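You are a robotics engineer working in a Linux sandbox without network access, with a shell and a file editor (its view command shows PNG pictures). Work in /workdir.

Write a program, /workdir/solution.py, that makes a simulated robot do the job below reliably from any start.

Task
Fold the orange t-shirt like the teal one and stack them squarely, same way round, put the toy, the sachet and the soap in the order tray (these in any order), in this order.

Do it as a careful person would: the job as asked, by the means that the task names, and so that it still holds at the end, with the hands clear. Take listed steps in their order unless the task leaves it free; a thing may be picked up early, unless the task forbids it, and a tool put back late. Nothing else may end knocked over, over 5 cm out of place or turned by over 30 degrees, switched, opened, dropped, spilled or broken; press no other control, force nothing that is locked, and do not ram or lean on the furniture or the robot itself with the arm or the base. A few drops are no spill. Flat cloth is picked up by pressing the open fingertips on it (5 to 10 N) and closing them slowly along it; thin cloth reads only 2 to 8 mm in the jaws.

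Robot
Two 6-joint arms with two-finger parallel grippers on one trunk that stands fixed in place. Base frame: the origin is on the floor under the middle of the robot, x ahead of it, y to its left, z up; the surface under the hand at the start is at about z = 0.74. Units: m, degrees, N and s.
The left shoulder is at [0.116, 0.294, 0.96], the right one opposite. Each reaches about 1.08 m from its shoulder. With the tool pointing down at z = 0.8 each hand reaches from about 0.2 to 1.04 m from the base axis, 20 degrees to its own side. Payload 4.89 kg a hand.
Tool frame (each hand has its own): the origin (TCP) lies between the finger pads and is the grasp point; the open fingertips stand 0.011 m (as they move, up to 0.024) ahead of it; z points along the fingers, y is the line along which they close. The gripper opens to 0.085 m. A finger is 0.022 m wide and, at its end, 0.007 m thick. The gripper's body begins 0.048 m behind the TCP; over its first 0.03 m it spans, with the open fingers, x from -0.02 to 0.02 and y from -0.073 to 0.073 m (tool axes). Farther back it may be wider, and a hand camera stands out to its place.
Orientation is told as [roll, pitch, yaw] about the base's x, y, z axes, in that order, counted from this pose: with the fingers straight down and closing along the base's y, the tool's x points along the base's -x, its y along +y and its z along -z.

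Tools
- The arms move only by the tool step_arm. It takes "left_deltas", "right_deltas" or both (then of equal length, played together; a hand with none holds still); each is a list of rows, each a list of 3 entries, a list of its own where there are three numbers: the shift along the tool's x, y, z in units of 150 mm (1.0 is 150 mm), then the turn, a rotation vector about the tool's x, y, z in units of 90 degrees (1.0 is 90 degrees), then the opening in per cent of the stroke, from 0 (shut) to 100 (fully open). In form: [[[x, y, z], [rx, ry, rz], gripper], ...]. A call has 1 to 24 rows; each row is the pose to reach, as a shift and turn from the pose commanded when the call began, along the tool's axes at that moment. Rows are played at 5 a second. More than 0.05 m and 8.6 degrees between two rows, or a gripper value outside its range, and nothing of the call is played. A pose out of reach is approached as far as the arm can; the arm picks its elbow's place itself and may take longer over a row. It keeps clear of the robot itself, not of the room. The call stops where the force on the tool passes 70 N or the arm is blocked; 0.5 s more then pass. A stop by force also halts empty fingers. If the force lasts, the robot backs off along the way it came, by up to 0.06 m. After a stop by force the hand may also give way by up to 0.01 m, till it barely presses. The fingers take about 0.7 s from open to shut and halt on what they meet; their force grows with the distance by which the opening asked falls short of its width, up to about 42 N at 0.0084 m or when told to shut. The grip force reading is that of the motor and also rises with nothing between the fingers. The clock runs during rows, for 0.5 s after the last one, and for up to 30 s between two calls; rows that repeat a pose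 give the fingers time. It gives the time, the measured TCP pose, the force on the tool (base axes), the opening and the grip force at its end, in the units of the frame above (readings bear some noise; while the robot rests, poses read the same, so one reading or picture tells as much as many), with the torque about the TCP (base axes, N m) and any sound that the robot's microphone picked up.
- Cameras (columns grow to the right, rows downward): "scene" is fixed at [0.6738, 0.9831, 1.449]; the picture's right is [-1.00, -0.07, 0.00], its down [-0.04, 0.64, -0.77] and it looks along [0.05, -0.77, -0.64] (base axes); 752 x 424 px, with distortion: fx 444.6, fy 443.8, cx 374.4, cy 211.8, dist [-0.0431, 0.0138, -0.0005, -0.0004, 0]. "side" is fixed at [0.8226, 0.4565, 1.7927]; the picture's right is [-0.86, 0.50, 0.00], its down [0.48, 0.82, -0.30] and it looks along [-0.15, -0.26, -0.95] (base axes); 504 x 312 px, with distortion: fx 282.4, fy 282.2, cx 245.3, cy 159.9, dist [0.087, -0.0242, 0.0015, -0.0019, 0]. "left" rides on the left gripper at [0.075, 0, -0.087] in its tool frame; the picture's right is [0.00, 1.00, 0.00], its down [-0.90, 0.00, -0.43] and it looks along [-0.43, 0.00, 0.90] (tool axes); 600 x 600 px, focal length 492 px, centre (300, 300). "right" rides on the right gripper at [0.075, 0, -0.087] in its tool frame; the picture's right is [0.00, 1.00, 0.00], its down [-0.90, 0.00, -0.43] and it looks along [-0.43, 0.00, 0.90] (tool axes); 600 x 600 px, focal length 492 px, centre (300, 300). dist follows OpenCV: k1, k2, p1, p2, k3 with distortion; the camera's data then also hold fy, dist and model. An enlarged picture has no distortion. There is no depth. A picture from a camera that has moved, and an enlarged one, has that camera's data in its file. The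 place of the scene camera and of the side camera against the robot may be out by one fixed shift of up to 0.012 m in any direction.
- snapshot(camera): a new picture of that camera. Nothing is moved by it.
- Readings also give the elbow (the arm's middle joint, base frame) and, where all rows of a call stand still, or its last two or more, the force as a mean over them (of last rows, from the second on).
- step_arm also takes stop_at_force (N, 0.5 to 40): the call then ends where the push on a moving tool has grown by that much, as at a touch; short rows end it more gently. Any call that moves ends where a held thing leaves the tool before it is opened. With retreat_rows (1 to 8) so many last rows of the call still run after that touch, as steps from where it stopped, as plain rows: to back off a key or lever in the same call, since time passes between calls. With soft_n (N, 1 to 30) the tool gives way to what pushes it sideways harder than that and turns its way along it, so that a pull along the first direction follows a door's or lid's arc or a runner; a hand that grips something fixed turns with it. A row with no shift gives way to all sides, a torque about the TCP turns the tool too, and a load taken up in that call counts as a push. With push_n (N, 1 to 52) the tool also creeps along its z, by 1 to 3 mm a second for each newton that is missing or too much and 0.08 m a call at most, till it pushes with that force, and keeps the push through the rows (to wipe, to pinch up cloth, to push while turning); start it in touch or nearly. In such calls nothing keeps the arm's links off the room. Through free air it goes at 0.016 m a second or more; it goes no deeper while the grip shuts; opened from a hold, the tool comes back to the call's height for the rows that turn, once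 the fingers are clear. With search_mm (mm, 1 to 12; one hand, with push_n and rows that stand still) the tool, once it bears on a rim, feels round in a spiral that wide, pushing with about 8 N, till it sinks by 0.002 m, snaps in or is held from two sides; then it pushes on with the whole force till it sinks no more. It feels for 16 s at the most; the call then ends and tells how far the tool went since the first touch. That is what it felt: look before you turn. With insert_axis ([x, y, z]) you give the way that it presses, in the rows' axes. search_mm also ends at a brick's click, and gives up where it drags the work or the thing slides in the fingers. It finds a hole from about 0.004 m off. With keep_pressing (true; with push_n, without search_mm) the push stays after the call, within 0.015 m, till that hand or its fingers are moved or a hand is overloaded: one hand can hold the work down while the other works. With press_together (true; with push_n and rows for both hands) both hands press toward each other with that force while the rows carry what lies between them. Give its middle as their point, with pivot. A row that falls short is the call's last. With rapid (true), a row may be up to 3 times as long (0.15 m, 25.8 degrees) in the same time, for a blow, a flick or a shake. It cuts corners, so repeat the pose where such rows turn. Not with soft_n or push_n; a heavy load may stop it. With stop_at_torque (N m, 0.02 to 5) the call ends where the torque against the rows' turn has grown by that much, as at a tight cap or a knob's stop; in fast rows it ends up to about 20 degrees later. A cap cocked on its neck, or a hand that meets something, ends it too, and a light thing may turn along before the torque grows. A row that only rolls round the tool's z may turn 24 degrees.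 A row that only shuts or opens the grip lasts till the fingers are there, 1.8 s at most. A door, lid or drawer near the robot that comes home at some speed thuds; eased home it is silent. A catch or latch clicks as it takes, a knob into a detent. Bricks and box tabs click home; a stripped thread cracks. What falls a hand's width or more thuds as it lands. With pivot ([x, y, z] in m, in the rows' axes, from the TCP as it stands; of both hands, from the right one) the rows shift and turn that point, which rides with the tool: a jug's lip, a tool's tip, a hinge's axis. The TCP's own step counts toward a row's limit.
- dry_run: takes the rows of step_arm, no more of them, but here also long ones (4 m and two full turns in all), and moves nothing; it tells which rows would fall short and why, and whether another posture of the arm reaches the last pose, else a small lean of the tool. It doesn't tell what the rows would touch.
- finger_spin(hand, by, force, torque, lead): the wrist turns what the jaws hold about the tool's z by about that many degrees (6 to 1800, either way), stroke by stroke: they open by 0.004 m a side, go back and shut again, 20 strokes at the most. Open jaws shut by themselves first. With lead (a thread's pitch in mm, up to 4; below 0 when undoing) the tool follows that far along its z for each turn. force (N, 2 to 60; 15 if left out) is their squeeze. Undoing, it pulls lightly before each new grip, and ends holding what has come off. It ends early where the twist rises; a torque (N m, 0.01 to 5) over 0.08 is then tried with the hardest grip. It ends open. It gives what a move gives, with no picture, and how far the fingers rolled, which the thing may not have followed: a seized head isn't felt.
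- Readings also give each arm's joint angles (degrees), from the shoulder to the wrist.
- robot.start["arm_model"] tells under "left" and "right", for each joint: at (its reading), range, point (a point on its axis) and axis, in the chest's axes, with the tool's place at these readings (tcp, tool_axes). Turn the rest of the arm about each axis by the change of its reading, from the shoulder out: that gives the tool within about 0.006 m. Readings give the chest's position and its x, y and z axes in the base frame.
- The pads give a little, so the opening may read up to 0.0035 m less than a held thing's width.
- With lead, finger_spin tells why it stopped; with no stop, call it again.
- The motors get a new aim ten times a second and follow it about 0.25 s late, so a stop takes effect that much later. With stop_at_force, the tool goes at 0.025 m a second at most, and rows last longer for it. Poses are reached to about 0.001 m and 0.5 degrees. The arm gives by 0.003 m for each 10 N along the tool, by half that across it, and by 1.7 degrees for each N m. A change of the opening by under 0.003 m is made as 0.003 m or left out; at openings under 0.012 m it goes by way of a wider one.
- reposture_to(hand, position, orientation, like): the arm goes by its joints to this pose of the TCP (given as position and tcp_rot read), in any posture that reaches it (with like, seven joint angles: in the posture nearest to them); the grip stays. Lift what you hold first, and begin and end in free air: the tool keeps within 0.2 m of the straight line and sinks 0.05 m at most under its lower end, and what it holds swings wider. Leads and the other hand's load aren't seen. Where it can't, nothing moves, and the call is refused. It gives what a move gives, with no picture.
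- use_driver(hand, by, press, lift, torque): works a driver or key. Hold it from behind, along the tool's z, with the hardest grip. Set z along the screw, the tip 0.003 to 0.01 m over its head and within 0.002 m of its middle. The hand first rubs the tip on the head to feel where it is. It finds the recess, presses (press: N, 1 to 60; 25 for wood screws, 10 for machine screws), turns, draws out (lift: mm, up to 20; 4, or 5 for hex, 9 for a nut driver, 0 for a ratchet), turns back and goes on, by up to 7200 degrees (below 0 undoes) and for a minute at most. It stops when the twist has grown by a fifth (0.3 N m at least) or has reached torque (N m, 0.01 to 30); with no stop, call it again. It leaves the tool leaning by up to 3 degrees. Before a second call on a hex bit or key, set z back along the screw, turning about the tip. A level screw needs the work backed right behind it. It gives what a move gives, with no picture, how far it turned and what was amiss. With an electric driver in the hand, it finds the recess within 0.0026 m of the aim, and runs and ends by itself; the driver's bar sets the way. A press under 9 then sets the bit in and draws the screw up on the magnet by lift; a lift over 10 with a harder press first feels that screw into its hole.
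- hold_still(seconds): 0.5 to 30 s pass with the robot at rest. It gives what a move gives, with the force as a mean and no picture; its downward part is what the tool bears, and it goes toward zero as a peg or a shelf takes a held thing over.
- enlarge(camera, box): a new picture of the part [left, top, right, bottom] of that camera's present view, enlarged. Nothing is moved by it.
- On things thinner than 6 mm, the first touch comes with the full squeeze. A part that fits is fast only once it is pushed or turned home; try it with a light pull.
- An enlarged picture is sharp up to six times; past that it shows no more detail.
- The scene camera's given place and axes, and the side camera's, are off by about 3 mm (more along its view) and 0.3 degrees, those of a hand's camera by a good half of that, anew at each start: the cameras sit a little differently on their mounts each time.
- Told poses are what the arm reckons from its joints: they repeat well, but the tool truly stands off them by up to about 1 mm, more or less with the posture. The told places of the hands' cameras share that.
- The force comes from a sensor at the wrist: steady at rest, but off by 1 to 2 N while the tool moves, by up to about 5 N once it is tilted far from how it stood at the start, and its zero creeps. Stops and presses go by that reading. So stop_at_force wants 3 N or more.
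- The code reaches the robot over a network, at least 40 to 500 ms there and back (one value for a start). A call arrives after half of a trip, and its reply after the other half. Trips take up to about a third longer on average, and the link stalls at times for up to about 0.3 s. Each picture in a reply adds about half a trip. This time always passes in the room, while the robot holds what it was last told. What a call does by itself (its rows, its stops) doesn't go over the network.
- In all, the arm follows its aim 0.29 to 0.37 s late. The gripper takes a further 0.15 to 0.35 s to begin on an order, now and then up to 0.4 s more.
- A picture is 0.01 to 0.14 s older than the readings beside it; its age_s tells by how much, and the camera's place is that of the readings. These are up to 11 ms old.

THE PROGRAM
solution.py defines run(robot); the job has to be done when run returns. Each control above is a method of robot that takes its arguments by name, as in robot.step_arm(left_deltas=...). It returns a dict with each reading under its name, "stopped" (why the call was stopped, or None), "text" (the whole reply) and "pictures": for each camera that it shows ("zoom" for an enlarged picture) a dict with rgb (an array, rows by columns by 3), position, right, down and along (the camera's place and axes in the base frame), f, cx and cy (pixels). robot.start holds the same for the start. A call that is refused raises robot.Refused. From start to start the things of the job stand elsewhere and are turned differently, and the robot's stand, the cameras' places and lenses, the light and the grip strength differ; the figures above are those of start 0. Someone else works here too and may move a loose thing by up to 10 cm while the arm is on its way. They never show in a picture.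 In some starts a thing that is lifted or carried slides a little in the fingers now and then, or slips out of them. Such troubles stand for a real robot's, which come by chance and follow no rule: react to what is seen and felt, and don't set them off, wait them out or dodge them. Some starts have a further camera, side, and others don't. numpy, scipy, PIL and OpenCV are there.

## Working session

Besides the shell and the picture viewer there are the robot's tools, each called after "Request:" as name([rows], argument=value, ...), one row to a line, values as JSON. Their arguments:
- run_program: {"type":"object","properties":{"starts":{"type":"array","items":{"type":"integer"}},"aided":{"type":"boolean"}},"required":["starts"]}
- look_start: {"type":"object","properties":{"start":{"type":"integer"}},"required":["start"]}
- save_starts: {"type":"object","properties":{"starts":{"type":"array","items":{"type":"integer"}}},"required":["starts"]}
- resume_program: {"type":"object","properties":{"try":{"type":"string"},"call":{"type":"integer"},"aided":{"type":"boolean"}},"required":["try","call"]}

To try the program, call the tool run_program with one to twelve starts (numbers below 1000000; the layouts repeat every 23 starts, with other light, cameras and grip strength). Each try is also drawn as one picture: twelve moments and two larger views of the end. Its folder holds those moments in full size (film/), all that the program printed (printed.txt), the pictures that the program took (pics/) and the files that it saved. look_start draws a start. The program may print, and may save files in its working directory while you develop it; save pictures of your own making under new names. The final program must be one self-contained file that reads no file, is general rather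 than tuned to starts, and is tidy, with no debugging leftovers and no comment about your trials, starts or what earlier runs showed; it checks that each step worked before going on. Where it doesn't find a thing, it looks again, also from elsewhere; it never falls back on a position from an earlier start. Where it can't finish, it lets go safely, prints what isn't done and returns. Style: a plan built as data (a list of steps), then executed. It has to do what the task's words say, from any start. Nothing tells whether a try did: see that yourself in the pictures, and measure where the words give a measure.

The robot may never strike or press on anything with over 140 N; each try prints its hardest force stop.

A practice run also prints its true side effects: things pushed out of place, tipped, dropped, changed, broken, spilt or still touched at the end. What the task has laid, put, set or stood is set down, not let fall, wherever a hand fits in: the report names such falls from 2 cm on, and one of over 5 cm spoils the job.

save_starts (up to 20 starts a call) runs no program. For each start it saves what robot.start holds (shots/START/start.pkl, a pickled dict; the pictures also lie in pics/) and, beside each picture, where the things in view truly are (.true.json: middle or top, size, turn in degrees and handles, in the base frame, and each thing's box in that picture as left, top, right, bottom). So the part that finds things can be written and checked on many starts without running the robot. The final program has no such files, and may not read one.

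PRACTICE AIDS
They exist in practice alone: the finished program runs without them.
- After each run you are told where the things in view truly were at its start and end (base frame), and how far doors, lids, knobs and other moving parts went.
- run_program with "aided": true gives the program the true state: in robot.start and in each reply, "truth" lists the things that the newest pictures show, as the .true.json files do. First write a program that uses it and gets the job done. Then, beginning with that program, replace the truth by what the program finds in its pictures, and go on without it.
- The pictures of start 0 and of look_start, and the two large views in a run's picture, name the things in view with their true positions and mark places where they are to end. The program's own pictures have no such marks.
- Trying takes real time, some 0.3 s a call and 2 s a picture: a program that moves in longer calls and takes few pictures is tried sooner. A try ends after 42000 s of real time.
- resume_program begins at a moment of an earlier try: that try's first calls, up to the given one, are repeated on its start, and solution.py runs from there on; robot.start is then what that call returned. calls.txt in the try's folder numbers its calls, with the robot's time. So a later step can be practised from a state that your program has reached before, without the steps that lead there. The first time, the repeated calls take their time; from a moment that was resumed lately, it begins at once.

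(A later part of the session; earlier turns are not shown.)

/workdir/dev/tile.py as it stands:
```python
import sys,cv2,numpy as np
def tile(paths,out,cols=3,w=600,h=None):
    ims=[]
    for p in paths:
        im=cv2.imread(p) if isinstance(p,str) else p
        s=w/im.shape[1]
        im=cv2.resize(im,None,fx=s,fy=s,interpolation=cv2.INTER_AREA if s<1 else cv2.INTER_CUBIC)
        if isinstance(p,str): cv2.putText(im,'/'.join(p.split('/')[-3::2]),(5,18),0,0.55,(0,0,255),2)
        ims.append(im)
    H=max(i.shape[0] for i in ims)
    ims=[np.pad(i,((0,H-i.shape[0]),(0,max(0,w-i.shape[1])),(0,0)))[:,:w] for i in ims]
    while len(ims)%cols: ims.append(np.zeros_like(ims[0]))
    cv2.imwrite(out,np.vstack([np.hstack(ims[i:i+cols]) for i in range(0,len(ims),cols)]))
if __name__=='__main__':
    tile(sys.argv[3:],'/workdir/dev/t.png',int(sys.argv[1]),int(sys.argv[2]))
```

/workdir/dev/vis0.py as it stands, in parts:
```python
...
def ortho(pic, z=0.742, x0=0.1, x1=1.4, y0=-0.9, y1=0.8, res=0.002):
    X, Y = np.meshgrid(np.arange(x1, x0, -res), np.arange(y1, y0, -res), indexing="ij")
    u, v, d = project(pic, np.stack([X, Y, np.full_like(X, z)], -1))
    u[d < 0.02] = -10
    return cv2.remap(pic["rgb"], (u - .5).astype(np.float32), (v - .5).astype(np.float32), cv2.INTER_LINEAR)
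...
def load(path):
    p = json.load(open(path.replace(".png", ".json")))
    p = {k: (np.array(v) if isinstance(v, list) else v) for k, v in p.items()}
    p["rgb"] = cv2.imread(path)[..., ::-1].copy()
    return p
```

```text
[13] 15r t=32.6 real=179 l [0.5999,0.0281,1.0483] [-0.2,0.0,-90.1] F[0.5,-4.5,0.2] w0.004 g24.9 | r [0.5999,-0.4275,1.0442] [0.1,0.2,89.8] F[-0.2,4.4,-0.2] w0.0048 g24.8  
[14] snapshot {'camera': 'scene'} real=5
   TRUTH [[0.594, -0.394, 1.002], [0.604, -0.426, 1.015], [0.634, -0.366, 0.781], [0.6, 0.038, 1.037]] neck [0.628, -0.095, 0.799] open 0.17 top 1.051
[15] 7r t=35.5 real=80 l [0.6011,0.0254,0.7752] [0.0,0.0,-90.3] F[-0.1,-0.1,0.2] w0.0341 g0.0 | r [0.601,-0.4268,0.7745] [0.2,0.5,89.9] F[-0.2,0.3,0.6] w0.0341 g0.1  
[16] 7r t=38.5 real=23 l [0.5486,0.2485,1.0498] [0.3,-0.3,0.2] F[-0.5,-0.2,0.0] w0.0848 g0.2 | r [0.4387,-0.2229,1.3309] [0.0,0.1,0.2] F[-0.3,0.0,0.0] w0.0852 g0.1  
[17] snapshot {'camera': 'right'} real=2
   TRUTH [[0.571, -0.312, 0.75], [0.615, -0.428, 0.753], [0.632, -0.345, 0.741], [0.599, 0.04, 0.758]] neck [0.657, -0.094, 0.742] open 0.34 top 0.791

start 6: the program crashed; ended at 18 s after 9 calls; force stops 0; side effects: none; picture: runs/004_start6/film.png
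truly, at the start (base frame, m): orange t-shirt middle [0.739, 0.023, 0.765], its own corners (two of the hem, then the upper outer ends) [[0.661, -0.013, 0.742], [0.751, -0.008, 0.754], [0.678, 0.105, 0.741], [0.755, -0.05, 0.741]], the middle of its top edge [0.763, 0.13, 0.743], 19% lying open; toy middle [0.839, 0.334, 0.753], turned 9.0 degrees; order tray top [0.994, 0.351, 0.744], turned -72.0 degrees; sachet middle [0.867, 0.554, 0.749], turned -9.0 degrees; soap middle [0.844, 0.436, 0.751], turned 4.0 degrees; folded teal t-shirt middle [0.631, 0.452, 0.771], turned -95.0 degrees; folded grey t-shirt middle [0.637, 0.458, 0.75], turned -97.0 degrees
truly, at the end (base frame, m): orange t-shirt middle [0.738, -0.219, 0.759], its own corners (two of the hem, then the upper outer ends) [[0.804, -0.373, 0.742], [0.765, -0.428, 0.742], [0.685, -0.114, 0.741], [0.761, -0.135, 0.741]], the middle of its top edge [0.736, -0.037, 0.754], 24% lying open; toy middle [0.839, 0.334, 0.753], turned 9.0 degrees; order tray top [0.994, 0.351, 0.744], turned -72.0 degrees; sachet middle [0.867, 0.554, 0.749], turned -9.0 degrees; soap middle [0.844, 0.436, 0.751], turned 4.0 degrees; folded teal t-shirt middle [0.631, 0.452, 0.771], turned -95.0 degrees; folded grey t-shirt middle [0.637, 0.458, 0.75], turned -97.0 degrees
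[1] 2r t=1.2 real=3 l [0.5498,0.42,1.0503] [0.1,0.0,0.0] F[-0.4,-0.1,0.0] w0.0852 g0.0 | r [0.7184,0.023,1.0506] [-0.1,0.2,0.0] F[0.0,0.1,0.0] w0.0852 g0.1  
[2] snapshot {'camera': 'right'} real=2
spec {'right': (array([ 0.67793092, -0.01166091]), -4.763641690726217), 'left': (array([0.77941921, 0.14853166]), -103.24051991518718)} {'right': 90.0, 'left': -89.99999999999997}
[3] 6r t=3.9 real=5 l [0.7796,0.1483,0.834] [0.2,0.1,-103.2] F[0.3,-0.2,-0.1] w0.0423 g0.1 | r [0.6793,-0.0113,0.8327] [-0.1,-0.2,-4.9] F[-0.1,-0.4,-0.1] w0.0429 g0.1  
[4] 4r t=7.8 real=228 l [0.7791,0.1484,0.7646] [0.3,0.0,-103.1] F[0.9,-0.1,1.9] w0.0045 g32.1 | r [0.6795,-0.0102,0.7709] [0.5,-0.5,-4.8] F[-0.8,1.5,13.7] w0.0036 g31.5  
[5] 16r t=12.0 real=206 l [0.7406,-0.0013,1.049] [-0.3,-0.2,-90.4] F[-0.3,-3.3,-0.2] w0.0045 g32.1 | r [0.7404,-0.3993,1.0446] [0.3,0.4,90.0] F[0.0,3.4,-0.3] w0.0033 g31.8  
[6] snapshot {'camera': 'scene'} real=10
   TRUTH [[0.8, -0.383, 0.871], [0.775, -0.41, 0.939], [0.694, -0.09, 0.857], [0.761, -0.115, 0.773]] neck [0.739, -0.023, 1.026] open 0.16 top 1.051
[7] 7r t=15.3 real=101 l [0.74,-0.0036,0.7749] [0.2,0.4,-89.9] F[0.6,-0.3,0.2] w0.0345 g0.0 | r [0.7398,-0.3935,0.7758] [-0.1,0.0,90.0] F[-0.2,-0.5,1.0] w0.0339 g0.0  
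[8] 7r t=17.8 real=43 l [0.5506,0.2499,1.0498] [-0.2,-0.1,0.1] F[-0.1,-0.7,-0.3] w0.0852 g0.0 | r [0.5808,-0.2213,1.3302] [-0.2,0.1,0.2] F[-0.3,-0.2,-0.1] w0.0852 g0.0  
[9] snapshot {'camera': 'right'} real=2
   TRUTH [[0.804, -0.373, 0.742], [0.765, -0.428, 0.742], [0.685, -0.114, 0.741], [0.761, -0.135, 0.741]] neck [0.736, -0.037, 0.754] open 0.24 top 0.801
Traceback (most recent call last):
  File "solution.py", line 361, in run
    spread(A, R, pts, 0.26, 0.40, 1.22, xw - 0.04, edge, 0.42)
    ~~~~~~^^^^^^^^^^^^^^^^^^^^^^^^^^^^^^^^^^^^^^^^^^^^^^^^^^^^
  File "solution.py", line 331, in spread
    y0, yaws[h] = pick_yaw(h, xy, bearing(d), 90 * SIDE[h]); spec[h] = (xy, y0)
                  ~~~~~~~~^^^^^^^^^^^^^^^^^^^^^^^^^^^^^^^^^
  File "solution.py", line 305, in pick_yaw
    y = min(opts)[1]
        ~~~^^^^^^
ValueError: min() iterable argument is empty

start 7: the program crashed; ended at 27 s after 10 calls; force stops 0; side effects: none; picture: runs/004_start7/film.png
truly, at the start (base frame, m): orange t-shirt middle [0.576, -0.153, 0.765], its own corners (two of the hem, then the upper outer ends) [[0.492, -0.169, 0.742], [0.581, -0.185, 0.754], [0.537, -0.059, 0.741], [0.575, -0.227, 0.741]], the middle of its top edge [0.626, -0.055, 0.743], 19% lying open; toy middle [0.721, 0.229, 0.753], turned -8.0 degrees; order tray top [0.866, 0.219, 0.744], turned -79.0 degrees; sachet middle [0.742, 0.383, 0.749], turned 3.0 degrees; soap middle [0.714, 0.3, 0.751], turned 2.0 degrees; folded teal t-shirt middle [0.536, 0.318, 0.771], turned -86.0 degrees; folded grey t-shirt middle [0.541, 0.324, 0.75], turned -88.0 degrees; green shorts middle [0.619, 0.67, 0.774], its own corners (two of the hem, then the upper outer ends) [[0.571, 0.681, 0.741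], [0.576, 0.562, 0.741], [0.686, 0.55, 0.744], [0.711, 0.699, 0.743]], the middle of its top edge [0.64, 0.594, 0.741], 18% lying open
truly, at the end (base frame, m): orange t-shirt middle [0.725, -0.208, 0.752], its own corners (two of the hem, then the upper outer ends) [[0.764, -0.387, 0.742], [0.755, -0.41, 0.743], [0.611, -0.091, 0.751], [0.568, -0.13, 0.747]], the middle of its top edge [0.786, -0.007, 0.745], 40% lying open; toy middle [0.721, 0.229, 0.753], turned -8.0 degrees; order tray top [0.866, 0.219, 0.744], turned -79.0 degrees; sachet middle [0.742, 0.383, 0.749], turned 3.0 degrees; soap middle [0.714, 0.3, 0.751], turned 2.0 degrees; folded teal t-shirt middle [0.536, 0.318, 0.771], turned -86.0 degrees; folded grey t-shirt middle [0.541, 0.324, 0.75], turned -88.0 degrees; order tray middle [0.866, 0.219, 0.757], turned -79.0 degrees
[1] 1r t=2.1 real=4 l [0.5502,0.4197,1.05] [0.0,0.0,0.1] F[0.2,0.3,-0.2] w0.0852 g0.1 | r [0.5565,-0.1522,1.0498] [0.1,-0.1,0.0] F[0.0,-0.2,0.0] w0.0852 g0.0  
[2] snapshot {'camera': 'right'} real=2
spec {'right': (array([ 0.50627623, -0.17612277]), -23.96248897457815), 'left': (array([ 0.64398362, -0.04032315]), -113.62937773065681)} {'right': 90.0, 'left': -90.0}
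[3] 7r t=5.1 real=5 l [0.6431,-0.0409,0.834] [0.0,0.3,-113.8] F[0.6,0.6,0.0] w0.0428 g0.0 | r [0.505,-0.1763,0.8343] [-0.3,0.3,-24.1] F[0.0,-0.5,0.1] w0.0428 g0.0  
[4] 4r t=12.1 real=454 l [0.644,-0.0402,0.7643] [0.1,0.0,-113.7] F[0.7,-0.6,2.8] w0.0056 g7.1 | r [0.5089,-0.1749,0.7707] [0.6,-0.6,-23.8] F[1.6,2.2,17.7] w0.0036 g43.7  
[5] 18r t=16.8 real=176 l [0.5405,-0.0002,1.0495] [0.0,0.0,-90.0] F[-0.4,-1.8,-0.8] w0.0056 g6.5 | r [0.5422,-0.3987,1.0439] [1.1,0.5,89.7] F[0.5,1.5,-0.3] w0.0032 g43.7  
[6] 1r t=18.0 real=37 l [0.5401,0.0113,1.0497] [-0.2,-0.1,-90.0] F[0.2,-6.0,0.3] w0.0056 g6.8 | r [0.5402,-0.4117,1.0505] [-0.2,-0.2,90.0] F[-0.1,5.8,-0.3] w0.0032 g43.7  
[7] snapshot {'camera': 'scene'} real=14
   TRUTH [[0.643, -0.398, 0.894], [0.583, -0.423, 0.964], [0.503, -0.089, 0.857], [0.56, -0.118, 0.766]] neck [0.539, -0.009, 1.028] open 0.16 top 1.048
[8] 10r t=23.1 real=148 l [0.7908,0.0084,0.7756] [0.2,0.2,-90.0] F[0.1,-0.4,0.3] w0.0344 g0.1 | r [0.7894,-0.4081,0.7744] [-0.1,0.1,90.0] F[0.1,-0.3,1.0] w0.034 g0.0  
[9] 7r t=26.6 real=54 l [0.5505,0.2503,1.0499] [0.0,0.0,-0.1] F[0.5,0.3,0.2] w0.0852 g0.1 | r [0.4807,-0.2217,1.3304] [0.0,0.2,0.3] F[-0.3,-0.9,0.0] w0.0852 g0.0  
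[10] snapshot {'camera': 'right'} real=3
   TRUTH [[0.764, -0.387, 0.742], [0.755, -0.41, 0.743], [0.611, -0.091, 0.751], [0.568, -0.13, 0.747]] neck [0.786, -0.007, 0.745] open 0.4 top 0.796
Traceback (most recent call last):
  File "solution.py", line 361, in run
    spread(A, R, pts, 0.26, 0.40, 1.22, xw - 0.04, edge, 0.42)
    ~~~~~~^^^^^^^^^^^^^^^^^^^^^^^^^^^^^^^^^^^^^^^^^^^^^^^^^^^^
  File "solution.py", line 331, in spread
    y0, yaws[h] = pick_yaw(h, xy, bearing(d), 90 * SIDE[h]); spec[h] = (xy, y0)
                  ~~~~~~~~^^^^^^^^^^^^^^^^^^^^^^^^^^^^^^^^^
  File "solution.py", line 305, in pick_yaw
    y = min(opts)[1]
        ~~~^^^^^^
ValueError: min() iterable argument is empty

start 8: the program ran to its end; ended at 55 s after 30 calls; force stops 0; side effects: none; picture: runs/004_start8/film.png
truly, at the start (base frame, m): orange t-shirt middle [0.643, -0.033, 0.765], its own corners (two of the hem, then the upper outer ends) [[0.557, -0.035, 0.742], [0.641, -0.066, 0.754], [0.62, 0.066, 0.741], [0.628, -0.107, 0.741]], the middle of its top edge [0.708, 0.054, 0.743], 19% lying open; toy middle [0.752, 0.283, 0.753], turned 23.0 degrees; order tray top [0.907, 0.387, 0.744], turned -79.0 degrees; sachet middle [0.726, 0.463, 0.749], turned 3.0 degrees; soap middle [0.737, 0.387, 0.751], turned -8.0 degrees; folded teal t-shirt middle [0.544, 0.359, 0.771], turned -89.0 degrees; folded grey t-shirt middle [0.55, 0.365, 0.75], turned -92.0 degrees
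truly, at the end (base frame, m): orange t-shirt middle [0.639, 0.105, 0.766], its own corners (two of the hem, then the upper outer ends) [[0.73, -0.036, 0.745], [0.59, 0.126, 0.744], [0.655, 0.177, 0.741], [0.691, 0.131, 0.746]], the middle of its top edge [0.611, 0.194, 0.78], 21% lying open; toy middle [0.752, 0.283, 0.753], turned 23.0 degrees; order tray top [0.907, 0.387, 0.744], turned -79.0 degrees; sachet middle [0.726, 0.463, 0.749], turned 3.0 degrees; soap middle [0.737, 0.387, 0.751], turned -8.0 degrees; folded teal t-shirt middle [0.544, 0.359, 0.771], turned -89.0 degrees; folded grey t-shirt middle [0.55, 0.365, 0.75], turned -92.0 degrees
9] [0.3,0.3,-60.8] F[-0.5,0.4,-0.1] w0.0428 g0.0  
[18] 4r t=33.3 real=230 l [0.6244,-0.3953,0.7702] [-0.4,-27.9,-92.0] F[-0.2,0.0,8.0] w0.0041 g26.0 | r [0.6709,-0.5108,0.7755] [-0.3,-0.3,-60.9] F[-7.3,-1.7,27.6] w0.0068 g19.4  
[19] 14r t=36.9 real=141 l [0.6408,0.0296,1.0474] [-0.2,0.2,-90.2] F[-0.3,-0.4,-0.4] w0.0041 g25.8 | r [0.6394,-0.4312,1.0394] [0.1,0.7,-89.9] F[0.3,0.3,-0.5] w0.0 g0.1 STOP stopped in row 14 (right hand): the held thing left the tool; the commanded pose is now the measured one ['stopped in row 14 (right hand): the held thing left the tool; the commanded pose is now the measured one']
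[20] 1r t=38.7 real=57 l [0.64,0.0427,1.0502] [-0.2,0.1,-90.2] F[0.4,0.2,0.0] w0.0041 g25.5 | r [0.6396,-0.4439,1.0496] [-0.2,0.0,-90.0] F[0.0,1.2,0.4] w0.0 g0.0  
[21] 1r t=39.7 real=56 l [0.6395,0.055,1.0495] [0.0,-0.4,-89.7] F[0.3,0.0,-1.0] w0.0041 g25.8 | r [0.6393,-0.4551,1.0499] [0.3,0.3,-90.0] F[-0.4,1.2,0.1] w0.0 g0.0  
[22] 1r t=40.7 real=46 l [0.6398,0.0675,1.0504] [0.3,0.3,-90.3] F[0.3,0.0,-0.2] w0.0041 g25.3 | r [0.6402,-0.467,1.0494] [0.0,-0.4,-90.0] F[-0.2,1.1,0.1] w0.0 g0.1  
[23] 1r t=41.7 real=41 l [0.641,0.0797,1.0502] [-0.2,0.1,-89.8] F[0.6,0.0,-0.5] w0.0041 g26.0 | r [0.6409,-0.4796,1.0508] [-0.2,0.1,-90.0] F[-0.2,1.0,0.3] w0.0 g0.0  
[24] 1r t=42.7 real=37 l [0.6396,0.0931,1.0501] [0.0,-0.4,-89.8] F[0.3,-0.3,-0.5] w0.0041 g25.6 | r [0.6392,-0.493,1.0498] [-0.2,0.1,-90.0] F[-0.5,0.3,0.1] w0.0 g0.1  
[25] 1r t=43.7 real=28 l [0.6394,0.1043,1.0495] [0.2,0.3,-90.3] F[-0.1,0.0,-0.8] w0.0041 g25.7 | r [0.6401,-0.5051,1.0504] [0.5,-0.2,-90.0] F[-0.6,0.0,-0.1] w0.0 g0.1  
[26] 1r t=44.7 real=25 l [0.641,0.1176,1.0506] [-0.2,0.1,-89.8] F[0.1,-0.6,-1.0] w0.0041 g25.0 | r [0.6398,-0.5173,1.0495] [-0.2,0.1,-90.0] F[-0.4,0.9,0.1] w0.0 g0.0  
[27] snapshot {'camera': 'scene'} real=8
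   TRUTH [[0.728, -0.037, 0.743], [0.591, 0.126, 0.744], [0.644, 0.172, 0.815], [0.68, 0.123, 0.776]] neck [0.591, 0.205, 0.996] open 0.17 top 1.049
[28] 7r t=52.1 real=318 l [0.641,0.1102,0.7795] [0.6,-0.3,-90.0] F[-0.1,-0.7,13.0] w0.0371 g2.3 | r [0.6397,-0.5118,0.7752] [0.1,-0.1,-90.0] F[0.0,0.6,0.2] w0.034 g0.0  
[29] 7r t=54.5 real=59 l [0.5516,0.2502,1.0463] [0.3,0.5,-0.1] F[0.0,0.3,-0.1] w0.0853 g0.0 | r [0.4813,-0.2207,1.3305] [0.0,0.0,0.0] F[-0.3,0.1,-0.4] w0.0853 g0.0  
[30] snapshot {'camera': 'right'} real=1
   TRUTH [[0.73, -0.036, 0.745], [0.59, 0.126, 0.744], [0.655, 0.177, 0.741], [0.691, 0.131, 0.746]] neck [0.611, 0.194, 0.78] open 0.21 top 0.833

start 9: the program ran to its end; ended at 56 s after 30 calls; force stops 0; side effects: none; picture: runs/004_start9/film.png
truly, at the start (base frame, m): orange t-shirt middle [0.707, -0.064, 0.765], its own corners (two of the hem, then the upper outer ends) [[0.621, -0.066, 0.742], [0.705, -0.097, 0.754], [0.683, 0.036, 0.741], [0.692, -0.137, 0.741]], the middle of its top edge [0.772, 0.025, 0.743], 19% lying open; toy middle [0.78, 0.206, 0.753], turned -17.0 degrees; order tray top [0.954, 0.251, 0.744], turned -54.0 degrees; sachet middle [0.786, 0.376, 0.749], turned 3.0 degrees; soap middle [0.77, 0.304, 0.751], turned -5.0 degrees; folded teal t-shirt middle [0.582, 0.292, 0.771], turned -91.0 degrees; folded grey t-shirt middle [0.588, 0.298, 0.75], turned -94.0 degrees; green shorts middle [0.669, 0.67, 0.774], its own corners (two of the hem, then the upper outer ends) [[0.621, 0.681, 0.741], [0.627, 0.562, 0.741], [0.736, 0.55, 0.744], [0.761, 0.699, 0.743]], the middle of its top edge [0.69, 0.594, 0.741], 18% lying open; order tray middle [0.954, 0.251, 0.757], turned -54.0 degrees
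truly, at the end (base frame, m): orange t-shirt middle [0.693, -0.499, 0.767], its own corners (two of the hem, then the upper outer ends) [[0.695, -0.543, 0.742], [0.683, -0.587, 0.743], [0.622, -0.534, 0.742], [0.647, -0.457, 0.741]], the middle of its top edge [0.633, -0.386, 0.746], 18% lying open; toy middle [0.78, 0.206, 0.753], turned -17.0 degrees; order tray top [0.954, 0.251, 0.744], turned -54.0 degrees; sachet middle [0.786, 0.376, 0.749], turned 3.0 degrees; soap middle [0.77, 0.304, 0.751], turned -5.0 degrees; folded teal t-shirt middle [0.582, 0.292, 0.771], turned -91.0 degrees; folded grey t-shirt middle [0.588, 0.298, 0.75], turned -94.0 degrees
[0.0,-0.6,-0.3] w0.0426 g0.1  
[18] 4r t=35.9 real=287 l [0.6234,-0.4151,0.7718] [0.2,-32.7,-27.2] F[-0.1,2.5,11.9] w0.0065 g9.5 | r [0.6757,-0.5145,0.7716] [0.4,0.2,-78.9] F[1.2,-0.5,15.1] w0.0046 g32.8  
[19] 14r t=38.1 real=152 l [0.6501,-0.2528,0.9306] [4.2,-20.1,-52.0] F[-0.2,-1.0,0.1] w0.0 g26.8 | r [0.6814,-0.4823,0.9291] [-0.4,0.4,-83.1] F[0.2,0.2,-0.6] w0.0042 g32.8 STOP stopped in row 8 (left hand): the held thing left the tool; the commanded pose is now the measured one ['stopped in row 8 (left hand): the held thing left the tool; the commanded pose is now the measured one']
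[20] 7r t=40.3 real=85 l [0.6898,0.0419,1.0496] [0.0,-0.2,-90.0] F[-0.5,0.3,-0.4] w0.0 g26.5 | r [0.6901,-0.4429,1.0499] [0.0,0.0,-90.0] F[0.0,0.0,-1.0] w0.0042 g32.2  
[21] 1r t=41.4 real=28 l [0.6902,0.0557,1.0501] [0.0,-0.1,-89.9] F[-0.1,-0.4,-0.3] w0.0 g26.4 | r [0.6893,-0.4547,1.0498] [0.0,0.1,-90.0] F[0.0,0.1,-0.6] w0.0042 g33.0  
[22] 1r t=42.3 real=25 l [0.6897,0.0668,1.0503] [-0.1,0.3,-89.9] F[-0.8,-0.2,-0.7] w0.0 g26.8 | r [0.69,-0.468,1.0503] [0.0,0.1,-90.0] F[0.0,0.3,-0.9] w0.0042 g32.5  
[23] 1r t=43.2 real=22 l [0.6902,0.0806,1.0501] [0.0,-0.1,-90.4] F[-0.8,-0.3,-0.1] w0.0 g26.6 | r [0.69,-0.4796,1.0498] [0.1,-0.2,-90.0] F[-0.1,-0.2,-1.0] w0.0042 g33.0  
[24] 1r t=44.2 real=25 l [0.6901,0.0919,1.0494] [0.0,-0.1,-89.9] F[0.2,-0.1,0.0] w0.0 g26.6 | r [0.69,-0.4922,1.0498] [0.1,0.1,-89.9] F[-0.1,0.2,-0.6] w0.0042 g32.5  
[25] 1r t=45.2 real=35 l [0.6907,0.1048,1.0506] [0.0,-0.1,-89.9] F[0.0,0.0,0.5] w0.0 g26.5 | r [0.6907,-0.5062,1.0509] [-0.4,0.0,-90.4] F[0.0,-0.1,-1.2] w0.0042 g33.1  
[26] 1r t=46.1 real=25 l [0.6895,0.118,1.0495] [-0.1,0.4,-89.9] F[-0.3,-0.1,0.2] w0.0 g26.7 | r [0.6899,-0.5165,1.0496] [0.1,0.0,-89.8] F[0.0,0.0,-0.5] w0.0042 g32.5  
[27] snapshot {'camera': 'scene'} real=6
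   TRUTH [[0.705, -0.528, 0.788], [0.689, -0.582, 0.903], [0.634, -0.547, 0.829], [0.647, -0.457, 0.741]] neck [0.63, -0.391, 0.747] open 0.15 top 1.04
[28] 7r t=53.3 real=264 l [0.6899,0.1113,0.7755] [0.2,-0.2,-89.9] F[-0.1,0.2,0.2] w0.0338 g0.1 | r [0.6905,-0.5128,0.7777] [0.2,-0.3,-89.7] F[0.6,0.0,8.7] w0.0353 g0.5  
[29] 7r t=56.2 real=45 l [0.5526,0.2494,1.0502] [0.1,-0.2,-0.3] F[-0.4,0.0,-0.4] w0.0851 g0.1 | r [0.5316,-0.2203,1.3286] [0.1,0.0,-0.1] F[0.1,0.0,-0.1] w0.0851 g0.0  
[30] snapshot {'camera': 'right'} real=1
   TRUTH [[0.695, -0.543, 0.742], [0.683, -0.587, 0.743], [0.622, -0.534, 0.742], [0.647, -0.457, 0.741]] neck [0.633, -0.386, 0.746] open 0.18 top 0.825

start 10: the program crashed; ended at 26 s after 16 calls; force stops 0; side effects: none; picture: runs/004_start10/film.png
truly, at the start (base frame, m): orange t-shirt middle [0.738, -0.023, 0.765], its own corners (two of the hem, then the upper outer ends) [[0.654, -0.003, 0.742], [0.728, -0.054, 0.754], [0.74, 0.079, 0.741], [0.706, -0.09, 0.741]], the middle of its top edge [0.823, 0.047, 0.743], 19% lying open; toy middle [0.827, 0.261, 0.753], turned 3.0 degrees; order tray top [0.985, 0.29, 0.744], turned -86.0 degrees; sachet middle [0.822, 0.413, 0.749], turned 29.0 degrees; soap middle [0.841, 0.322, 0.751], turned 0.0 degrees; folded teal t-shirt middle [0.628, 0.289, 0.771], turned -91.0 degrees; folded grey t-shirt middle [0.633, 0.295, 0.75], turned -94.0 degrees
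truly, at the end (base frame, m): orange t-shirt middle [0.73, -0.401, 0.757], its own corners (two of the hem, then the upper outer ends) [[0.825, -0.5, 0.751], [0.775, -0.54, 0.782], [0.634, -0.456, 0.762], [0.725, -0.314, 0.741]], the middle of its top edge [0.671, -0.236, 0.762], 33% lying open; toy middle [0.827, 0.261, 0.753], turned 3.0 degrees; order tray top [0.985, 0.29, 0.744], turned -86.0 degrees; sachet middle [0.822, 0.413, 0.749], turned 29.0 degrees; soap middle [0.841, 0.322, 0.751], turned 0.0 degrees; folded teal t-shirt middle [0.628, 0.289, 0.771], turned -91.0 degrees; folded grey t-shirt middle [0.633, 0.295, 0.75], turned -94.0 degrees
,0.2,89.8] F[-0.1,-0.7,-0.1] w0.002 g32.3  
[7] 1r t=14.7 real=23 l [0.7404,0.0547,1.0501] [-0.1,-0.1,-90.3] F[0.0,-0.4,0.4] w0.0 g26.5 | r [0.7398,-0.4545,1.0499] [-0.1,-0.3,90.1] F[-0.7,-0.4,-0.3] w0.002 g32.7  
[8] 1r t=15.8 real=25 l [0.7397,0.0674,1.0499] [0.4,0.2,-89.8] F[0.1,-0.6,0.1] w0.0 g26.2 | r [0.7398,-0.4679,1.0505] [0.1,0.2,90.0] F[0.0,-0.4,-0.8] w0.002 g33.0  
[9] 1r t=16.8 real=22 l [0.7402,0.0797,1.0498] [-0.1,-0.1,-90.3] F[0.6,-0.1,0.7] w0.0 g26.9 | r [0.7401,-0.4796,1.0501] [0.0,0.1,90.0] F[0.3,-0.1,-0.6] w0.002 g33.0  
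[10] 1r t=17.8 real=23 l [0.7399,0.0935,1.0496] [-0.1,-0.1,-89.8] F[0.2,-0.1,0.4] w0.0 g26.4 | r [0.7397,-0.4924,1.0491] [0.0,0.1,90.0] F[0.0,-0.4,-0.2] w0.002 g33.3  
[11] 1r t=18.7 real=23 l [0.7397,0.1046,1.0507] [-0.1,-0.1,-89.8] F[-0.1,-0.9,0.0] w0.0 g26.8 | r [0.7402,-0.5049,1.0504] [-0.2,-0.6,89.9] F[-0.1,0.2,-0.2] w0.002 g33.0  
[12] 1r t=19.7 real=25 l [0.7402,0.1176,1.0491] [0.1,0.4,-90.2] F[-0.1,-0.1,-0.2] w0.0 g26.6 | r [0.7403,-0.5174,1.0502] [0.1,0.1,90.4] F[-0.5,0.1,-0.3] w0.002 g32.7  
[13] snapshot {'camera': 'scene'} real=8
   TRUTH [[0.814, -0.473, 0.796], [0.766, -0.496, 0.93], [0.632, -0.457, 0.763], [0.725, -0.314, 0.741]] neck [0.671, -0.235, 0.761] open 0.27 top 1.033
[14] 7r t=22.9 real=94 l [0.7395,0.1114,0.7755] [0.1,-0.1,-90.2] F[-0.4,0.5,0.7] w0.034 g0.0 | r [0.7402,-0.5124,0.7764] [-0.1,0.3,89.7] F[-0.8,-0.2,5.2] w0.0348 g0.1  
[15] 7r t=26.0 real=65 l [0.5515,0.2484,1.0501] [0.0,0.3,0.1] F[0.0,-0.2,0.5] w0.0852 g0.0 | r [0.5801,-0.2219,1.3293] [0.2,0.2,0.1] F[-0.6,-0.8,0.4] w0.0852 g0.0  
[16] snapshot {'camera': 'right'} real=2
   TRUTH [[0.825, -0.5, 0.751], [0.775, -0.54, 0.782], [0.634, -0.456, 0.762], [0.725, -0.314, 0.741]] neck [0.671, -0.236, 0.762] open 0.33 top 0.795
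Traceback (most recent call last):
  File "solution.py", line 361, in run
    spread(A, R, pts, 0.26, 0.40, 1.22, xw - 0.04, edge, 0.42)
    ~~~~~~^^^^^^^^^^^^^^^^^^^^^^^^^^^^^^^^^^^^^^^^^^^^^^^^^^^^
  File "solution.py", line 331, in spread
    y0, yaws[h] = pick_yaw(h, xy, bearing(d), 90 * SIDE[h]); spec[h] = (xy, y0)
                  ~~~~~~~~^^^^^^^^^^^^^^^^^^^^^^^^^^^^^^^^^
  File "solution.py", line 305, in pick_yaw
    y = min(opts)[1]
        ~~~^^^^^^
ValueError: min() iterable argument is empty

start 11: the program ran to its end; ended at 41 s after 23 calls; force stops 0; side effects: none; picture: runs/004_start11/film.png
truly, at the start (base frame, m): orange t-shirt middle [0.671, 0.003, 0.765], its own corners (two of the hem, then the upper outer ends) [[0.589, 0.029, 0.742], [0.659, -0.028, 0.754], [0.681, 0.105, 0.741], [0.633, -0.062, 0.741]], the middle of its top edge [0.761, 0.065, 0.743], 19% lying open; toy middle [0.77, 0.266, 0.753], turned 9.0 degrees; order tray top [0.929, 0.287, 0.744], turned -75.0 degrees; sachet middle [0.814, 0.442, 0.749], turned -3.0 degrees; soap middle [0.77, 0.352, 0.751], turned -3.0 degrees; folded teal t-shirt middle [0.58, 0.357, 0.771], turned -87.0 degrees; folded grey t-shirt middle [0.585, 0.364, 0.75], turned -90.0 degrees; green shorts middle [0.669, 0.72, 0.774], its own corners (two of the hem, then the upper outer ends) [[0.621, 0.731, 0.741], [0.627, 0.612, 0.741], [0.736, 0.6, 0.744], [0.761, 0.749, 0.743]], the middle of its top edge [0.69, 0.644, 0.741], 18% lying open
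truly, at the end (base frame, m): orange t-shirt middle [0.731, 0.076, 0.765], its own corners (two of the hem, then the upper outer ends) [[0.625, 0.08, 0.742], [0.753, 0.055, 0.77], [0.66, 0.138, 0.744], [0.569, 0.024, 0.742]], the middle of its top edge [0.732, 0.122, 0.742], 20% lying open; toy middle [0.77, 0.266, 0.753], turned 9.0 degrees; order tray top [0.929, 0.287, 0.744], turned -75.0 degrees; sachet middle [0.814, 0.442, 0.749], turned -3.0 degrees; soap middle [0.77, 0.352, 0.751], turned -3.0 degrees; folded teal t-shirt middle [0.58, 0.357, 0.771], turned -87.0 degrees; folded grey t-shirt middle [0.585, 0.364, 0.75], turned -90.0 degrees
.0] F[-0.2,-0.9,0.3] w0.034 g0.0  
[15] 8r t=28.4 real=47 l [0.5491,0.2483,1.0499] [0.1,-0.3,0.1] F[0.4,-0.1,0.2] w0.0853 g0.1 | r [0.5298,-0.2202,1.3305] [-0.1,-0.2,0.1] F[-0.2,-0.6,0.5] w0.0853 g0.0  
[16] snapshot {'camera': 'right'} real=2
   TRUTH [[0.625, 0.08, 0.742], [0.753, 0.055, 0.77], [0.66, 0.138, 0.744], [0.569, 0.024, 0.742]] neck [0.732, 0.122, 0.742] open 0.2 top 0.815
spec {'right': (array([0.73909363, 0.06937403]), 134.05260876370016), 'left': (array([0.64497013, 0.08109264]), 3.1317285488863433)} {'right': 90.00000000000003, 'left': -90.00000000000003}
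[17] 8r t=30.8 real=4 l [0.6353,0.0984,0.8946] [-0.6,0.2,3.5] F[-2.6,6.3,-3.6] w0.0424 g0.0 | r [0.7259,0.0502,0.9126] [-0.2,-1.4,125.6] F[2.7,-6.3,4.4] w0.0428 g0.0  ['left hand out of reach,approached as far as the arm can: row 7 (row 7: the arm would meet the other arm; short by 0.023 m and 0.0 degrees)','right hand out of reach,approached as far as the arm can: row 7 (row 7: the arm would meet the other arm; short by 0.036 m and 9.0 degrees)']
[18] 6r t=31.8 real=2 l [0.6355,0.0974,0.8862] [-0.9,0.3,3.6] F[-2.3,7.3,-3.1] w0.0424 g0.2 | r [0.7272,0.051,0.9021] [-0.5,-1.6,125.7] F[2.3,-8.7,4.1] w0.0428 g0.0  ['left hand out of reach,approached as far as the arm can: row 1 (row 1: the arm would meet the other arm; short by 0.022 m and 0.0 degrees)','right hand out of reach,approached as far as the arm can: row 1 (row 1: the arm would meet the other arm; short by 0.025 m and 0.0 degrees)']
[19] 16r t=33.5 real=3 l [0.6368,0.0964,0.9085] [-1.3,-1.1,3.8] F[-3.8,8.6,4.8] w0.0 g26.5 | r [0.7268,0.0508,0.9308] [-0.1,-0.9,126.0] F[4.2,-9.2,-4.8] w0.0 g26.5  ['left hand out of reach,approached as far as the arm can: row 1 (row 1: the arm would meet the other arm; short by 0.015 m and 0.0 degrees)']
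[20] snapshot {'camera': 'scene'} real=2
   TRUTH [[0.625, 0.08, 0.742], [0.753, 0.055, 0.77], [0.66, 0.138, 0.744], [0.569, 0.024, 0.742]] neck [0.732, 0.122, 0.742] open 0.2 top 0.815
[21] 14r t=37.9 real=9 l [0.8959,-0.0783,0.767] [13.9,-7.3,-92.2] F[-2.0,2.1,5.4] w0.0349 g1.2 | r [0.8977,-0.3244,0.7837] [-0.1,0.6,89.4] F[-0.4,-0.2,-0.2] w0.034 g0.1  
[22] 7r t=41.1 real=6 l [0.5499,0.2493,1.0457] [-0.1,0.1,0.2] F[0.2,-0.3,-0.6] w0.0853 g0.1 | r [0.5293,-0.2203,1.3291] [0.0,-0.1,0.1] F[-0.2,-0.7,0.2] w0.0853 g0.0  
[23] snapshot {'camera': 'right'} real=2
   TRUTH [[0.625, 0.08, 0.742], [0.753, 0.055, 0.77], [0.66, 0.138, 0.744], [0.569, 0.024, 0.742]] neck [0.732, 0.122, 0.742] open 0.2 top 0.815
```

```bash
cd /workdir; ls -la --time-style=full-iso runs/004*/printed.txt runs/004*/solution.py | cut -c 30-
```

```text
8 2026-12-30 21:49:48.735634615 +0000 runs/004_start0/printed.txt
8 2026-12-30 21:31:09.440692706 +0000 runs/004_start0/solution.py
9 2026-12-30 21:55:31.207619235 +0000 runs/004_start1/printed.txt
8 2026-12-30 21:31:46.584877215 +0000 runs/004_start1/solution.py
4 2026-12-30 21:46:46.395642804 +0000 runs/004_start10/printed.txt
8 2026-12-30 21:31:44.479216379 +0000 runs/004_start10/solution.py
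7 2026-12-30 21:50:16.459633370 +0000 runs/004_start11/printed.txt
8 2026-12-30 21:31:09.617558106 +0000 runs/004_start11/solution.py
9 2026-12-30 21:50:15.207633426 +0000 runs/004_start2/printed.txt
8 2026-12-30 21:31:46.995754249 +0000 runs/004_start2/solution.py
2 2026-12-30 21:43:02.191652873 +0000 runs/004_start3/printed.txt
8 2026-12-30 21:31:08.882632474 +0000 runs/004_start3/solution.py
7 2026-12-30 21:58:10.915612063 +0000 runs/004_start4/printed.txt
8 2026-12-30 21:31:09.290515841 +0000 runs/004_start4/solution.py
2 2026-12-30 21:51:00.111631410 +0000 runs/004_start5/printed.txt
8 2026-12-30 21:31:09.023684900 +0000 runs/004_start5/solution.py
2 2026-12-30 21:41:09.563657931 +0000 runs/004_start6/printed.txt
8 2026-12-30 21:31:08.867634038 +0000 runs/004_start6/solution.py
4 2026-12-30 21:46:43.931642915 +0000 runs/004_start7/printed.txt
8 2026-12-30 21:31:46.719071754 +0000 runs/004_start7/solution.py
5 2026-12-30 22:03:40.735597251 +0000 runs/004_start8/printed.txt
8 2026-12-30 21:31:48.055175756 +0000 runs/004_start8/solution.py
5 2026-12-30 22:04:42.311594486 +0000 runs/004_start9/printed.txt
8 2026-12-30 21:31:45.685141897 +0000 runs/004_start9/solution.py
```

```bash
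cd /workdir; L=""; for s in 0 1 2 3 4 5 6 7; do L="$L $(ls runs/004_start$s/pics/*_right.png | sed -n 3p)"; done; for s in 0 1 4 5; do L="$L $(ls runs/004_start$s/pics/*_right.png | sed -n 4p)"; done; python3 - $L <<'E'
import sys; sys.path.insert(0,'dev')
from vis0 import *
from tile import tile
ims=[]
for p in sys.argv[1:]:
    im=ortho(load(p),0.745,0.4,1.05,-0.55,0.15,0.0014)[...,::-1].copy()
    cv2.putText(im,p.split('/')[1]+p[-14:],(5,20),0,.6,(0,0,255),2); ims.append(im)
tile(ims,'dev/t.png',4,500)
E
```

```text
(no output)
```

View /workdir/dev/t.png

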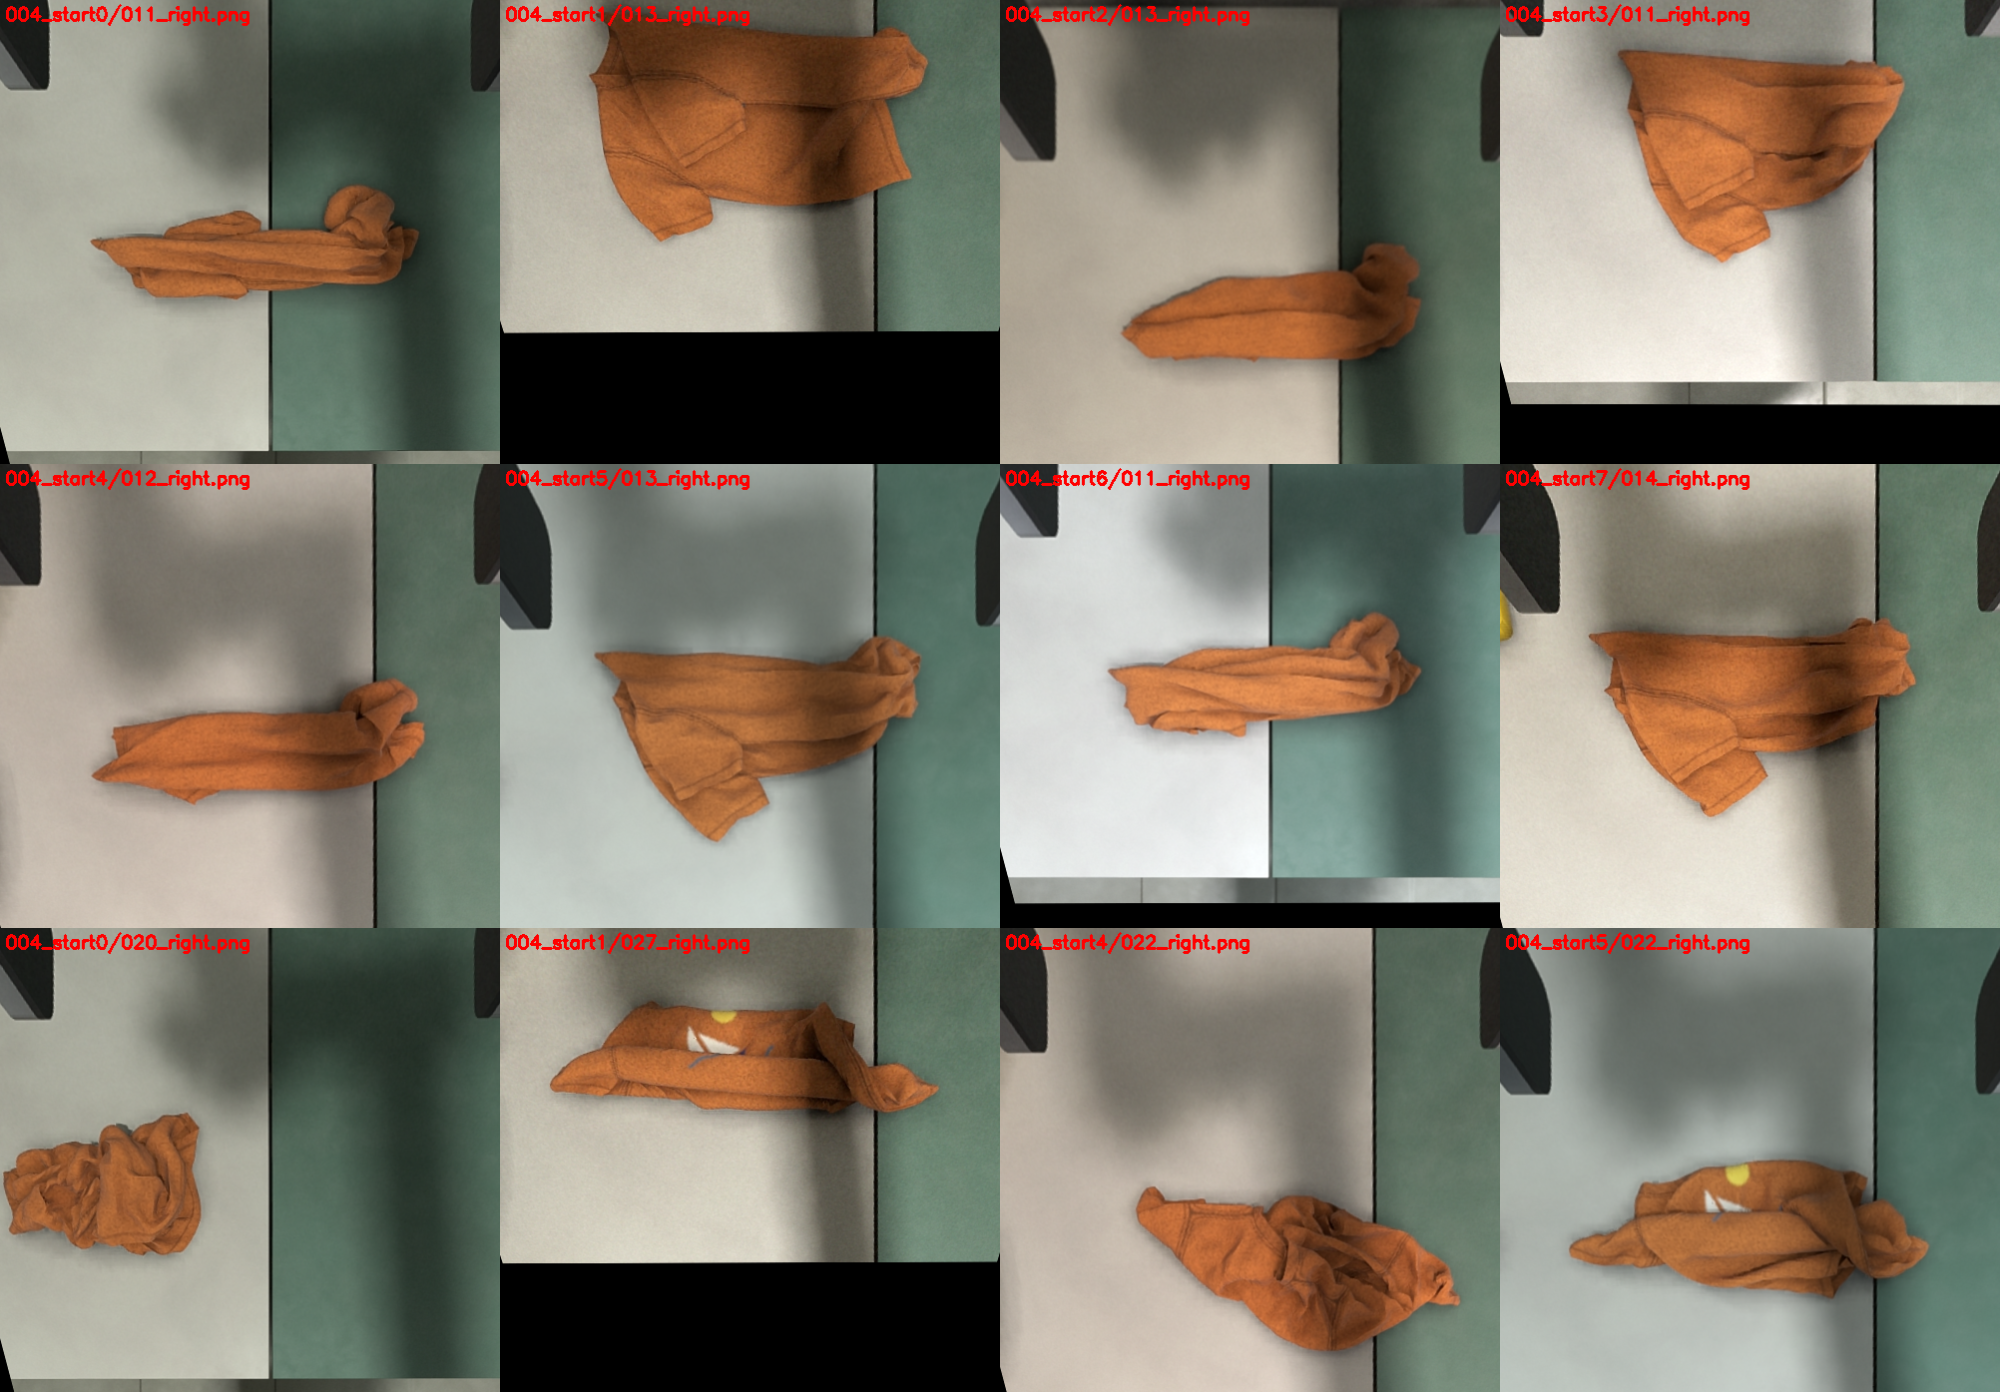

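```bash
cd /workdir; grep -h "^spec" runs/004_start{1,3,5,7}/printed.txt | cut -c1-200; sed -n 4,9p runs/004_start1/printed.txt | cut -c1-250; python3 - <<'E'
import sys,re,glob; sys.path.insert(0,'dev')
from vis0 import *
from tile import tile
ims=[]
for s in (1,3,5,7):
    p=sorted(glob.glob(f'runs/004_start{s}/pics/*_right.png'))[1]
    l=[x for x in open(f'runs/004_start{s}/printed.txt') if x.startswith('spec')][0]
    n=[float(v) for v in re.findall(r'-?\d+\.\d+',l)]
    cx,cy=(n[0]+n[3])/2,(n[1]+n[4])/2-0.04
    r=0.0007; im=ortho(load(p),0.744,cx-.17,cx+.17,cy-.17,cy+.17,r)[...,::-1].copy()
    for x,y,a in (n[0:3],n[3:6]):
        for sg in (-1,1):
            c=np.array([x,y])+sg*0.025*np.array([-np.sin(np.radians(a)),np.cos(np.radians(a))]); e=0.011*np.array([np.cos(np.radians(a)),np.sin(np.radians(a))])
            f=lambda q:(int((cy+.17-q[1])/r),int((cx+.17-q[0])/r))
            cv2.line(im,f(c-e),f(c+e),(255,0,0),8)
    ims.append(im)
tile(ims,'dev/t.png',4,480)
E
```

```text
spec {'right': (array([ 0.69664101, -0.075094  ]), -33.69006752597954), 'left': (array([0.85407722, 0.03663514]), -119.74488129694191)} {'right': 90.0, 'left': -90.00000000000003}
spec {'right': (array([ 0.96218929, -0.42808214]), -84.8055710922652), 'left': (array([ 0.73593092, -0.07366091]), -4.763641690726445)} {'right': -89.99999999999999, 'left': -89.99999999999997}
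spec {'right': (array([ 0.73656953, -0.08942781]), -21.801409486351986), 'left': (array([0.87798362, 0.03767685]), -113.62937773065681)} {'right': 90.0, 'left': -90.0}
spec {'right': (array([ 0.48717009, -0.09505153]), -48.81407483429035), 'left': (array([ 0.67463557, -0.05680369]), -140.19442890773485)} {'right': 90.0, 'left': -90.00000000000003}
spec {'right': (array([ 0.71438464, -0.41453075]), 34.992020198558464), 'left': (array([ 0.544, -0.148]), 0.0)} {'right': 90.0, 'left': -90.0}
spec {'right': (array([ 0.50627623, -0.17612277]), -23.96248897457815), 'left': (array([ 0.64398362, -0.04032315]), -113.62937773065681)} {'right': 90.0, 'left': -90.0}
[3] 7r t=3.7 real=5 l [0.8539,0.0368,0.8324] [-0.3,0.1,-119.9] F[-0.1,0.1,0.1] w0.0428 g0.1 | r [0.698,-0.0736,0.8333] [0.2,0.0,-33.8] F[0.1,-0.3,0.2] w0.0432 g0.1  
[4] 4r t=10.5 real=411 l [0.8538,0.037,0.7642] [0.2,0.1,-119.8] F[0.1,-0.5,1.9] w0.0044 g11.6 | r [0.6984,-0.0742,0.7707] [0.8,-0.7,-33.6] F[1.4,1.1,13.7] w0.0036 g43.9  
[5] 19r t=15.1 real=166 l [0.7422,-0.0009,1.0493] [-0.4,0.4,-89.8] F[-0.3,-1.4,-1.2] w0.004 g11.1 | r [0.7428,-0.4008,1.0433] [1.0,0.1,90.0] F[-0.4,1.0,-0.2] w0.0028 g44.3  
[6] 1r t=16.1 real=30 l [0.7395,0.0127,1.0503] [-0.1,-0.3,-89.9] F[-0.5,-2.9,-0.8] w0.004 g11.1 | r [0.7398,-0.4114,1.0492] [-0.1,-0.2,89.9] F[-0.4,2.6,-0.1] w0.0028 g43.3  
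[7] snapshot {'camera': 'scene'} real=8
   TRUTH [[0.774, -0.42, 0.8], [0.772, -0.429, 0.95], [0.707, -0.098, 0.865], [0.74, -0.06, 0.744]] neck [0.737, -0.004, 1.019] open 0.13 top 1.052
```

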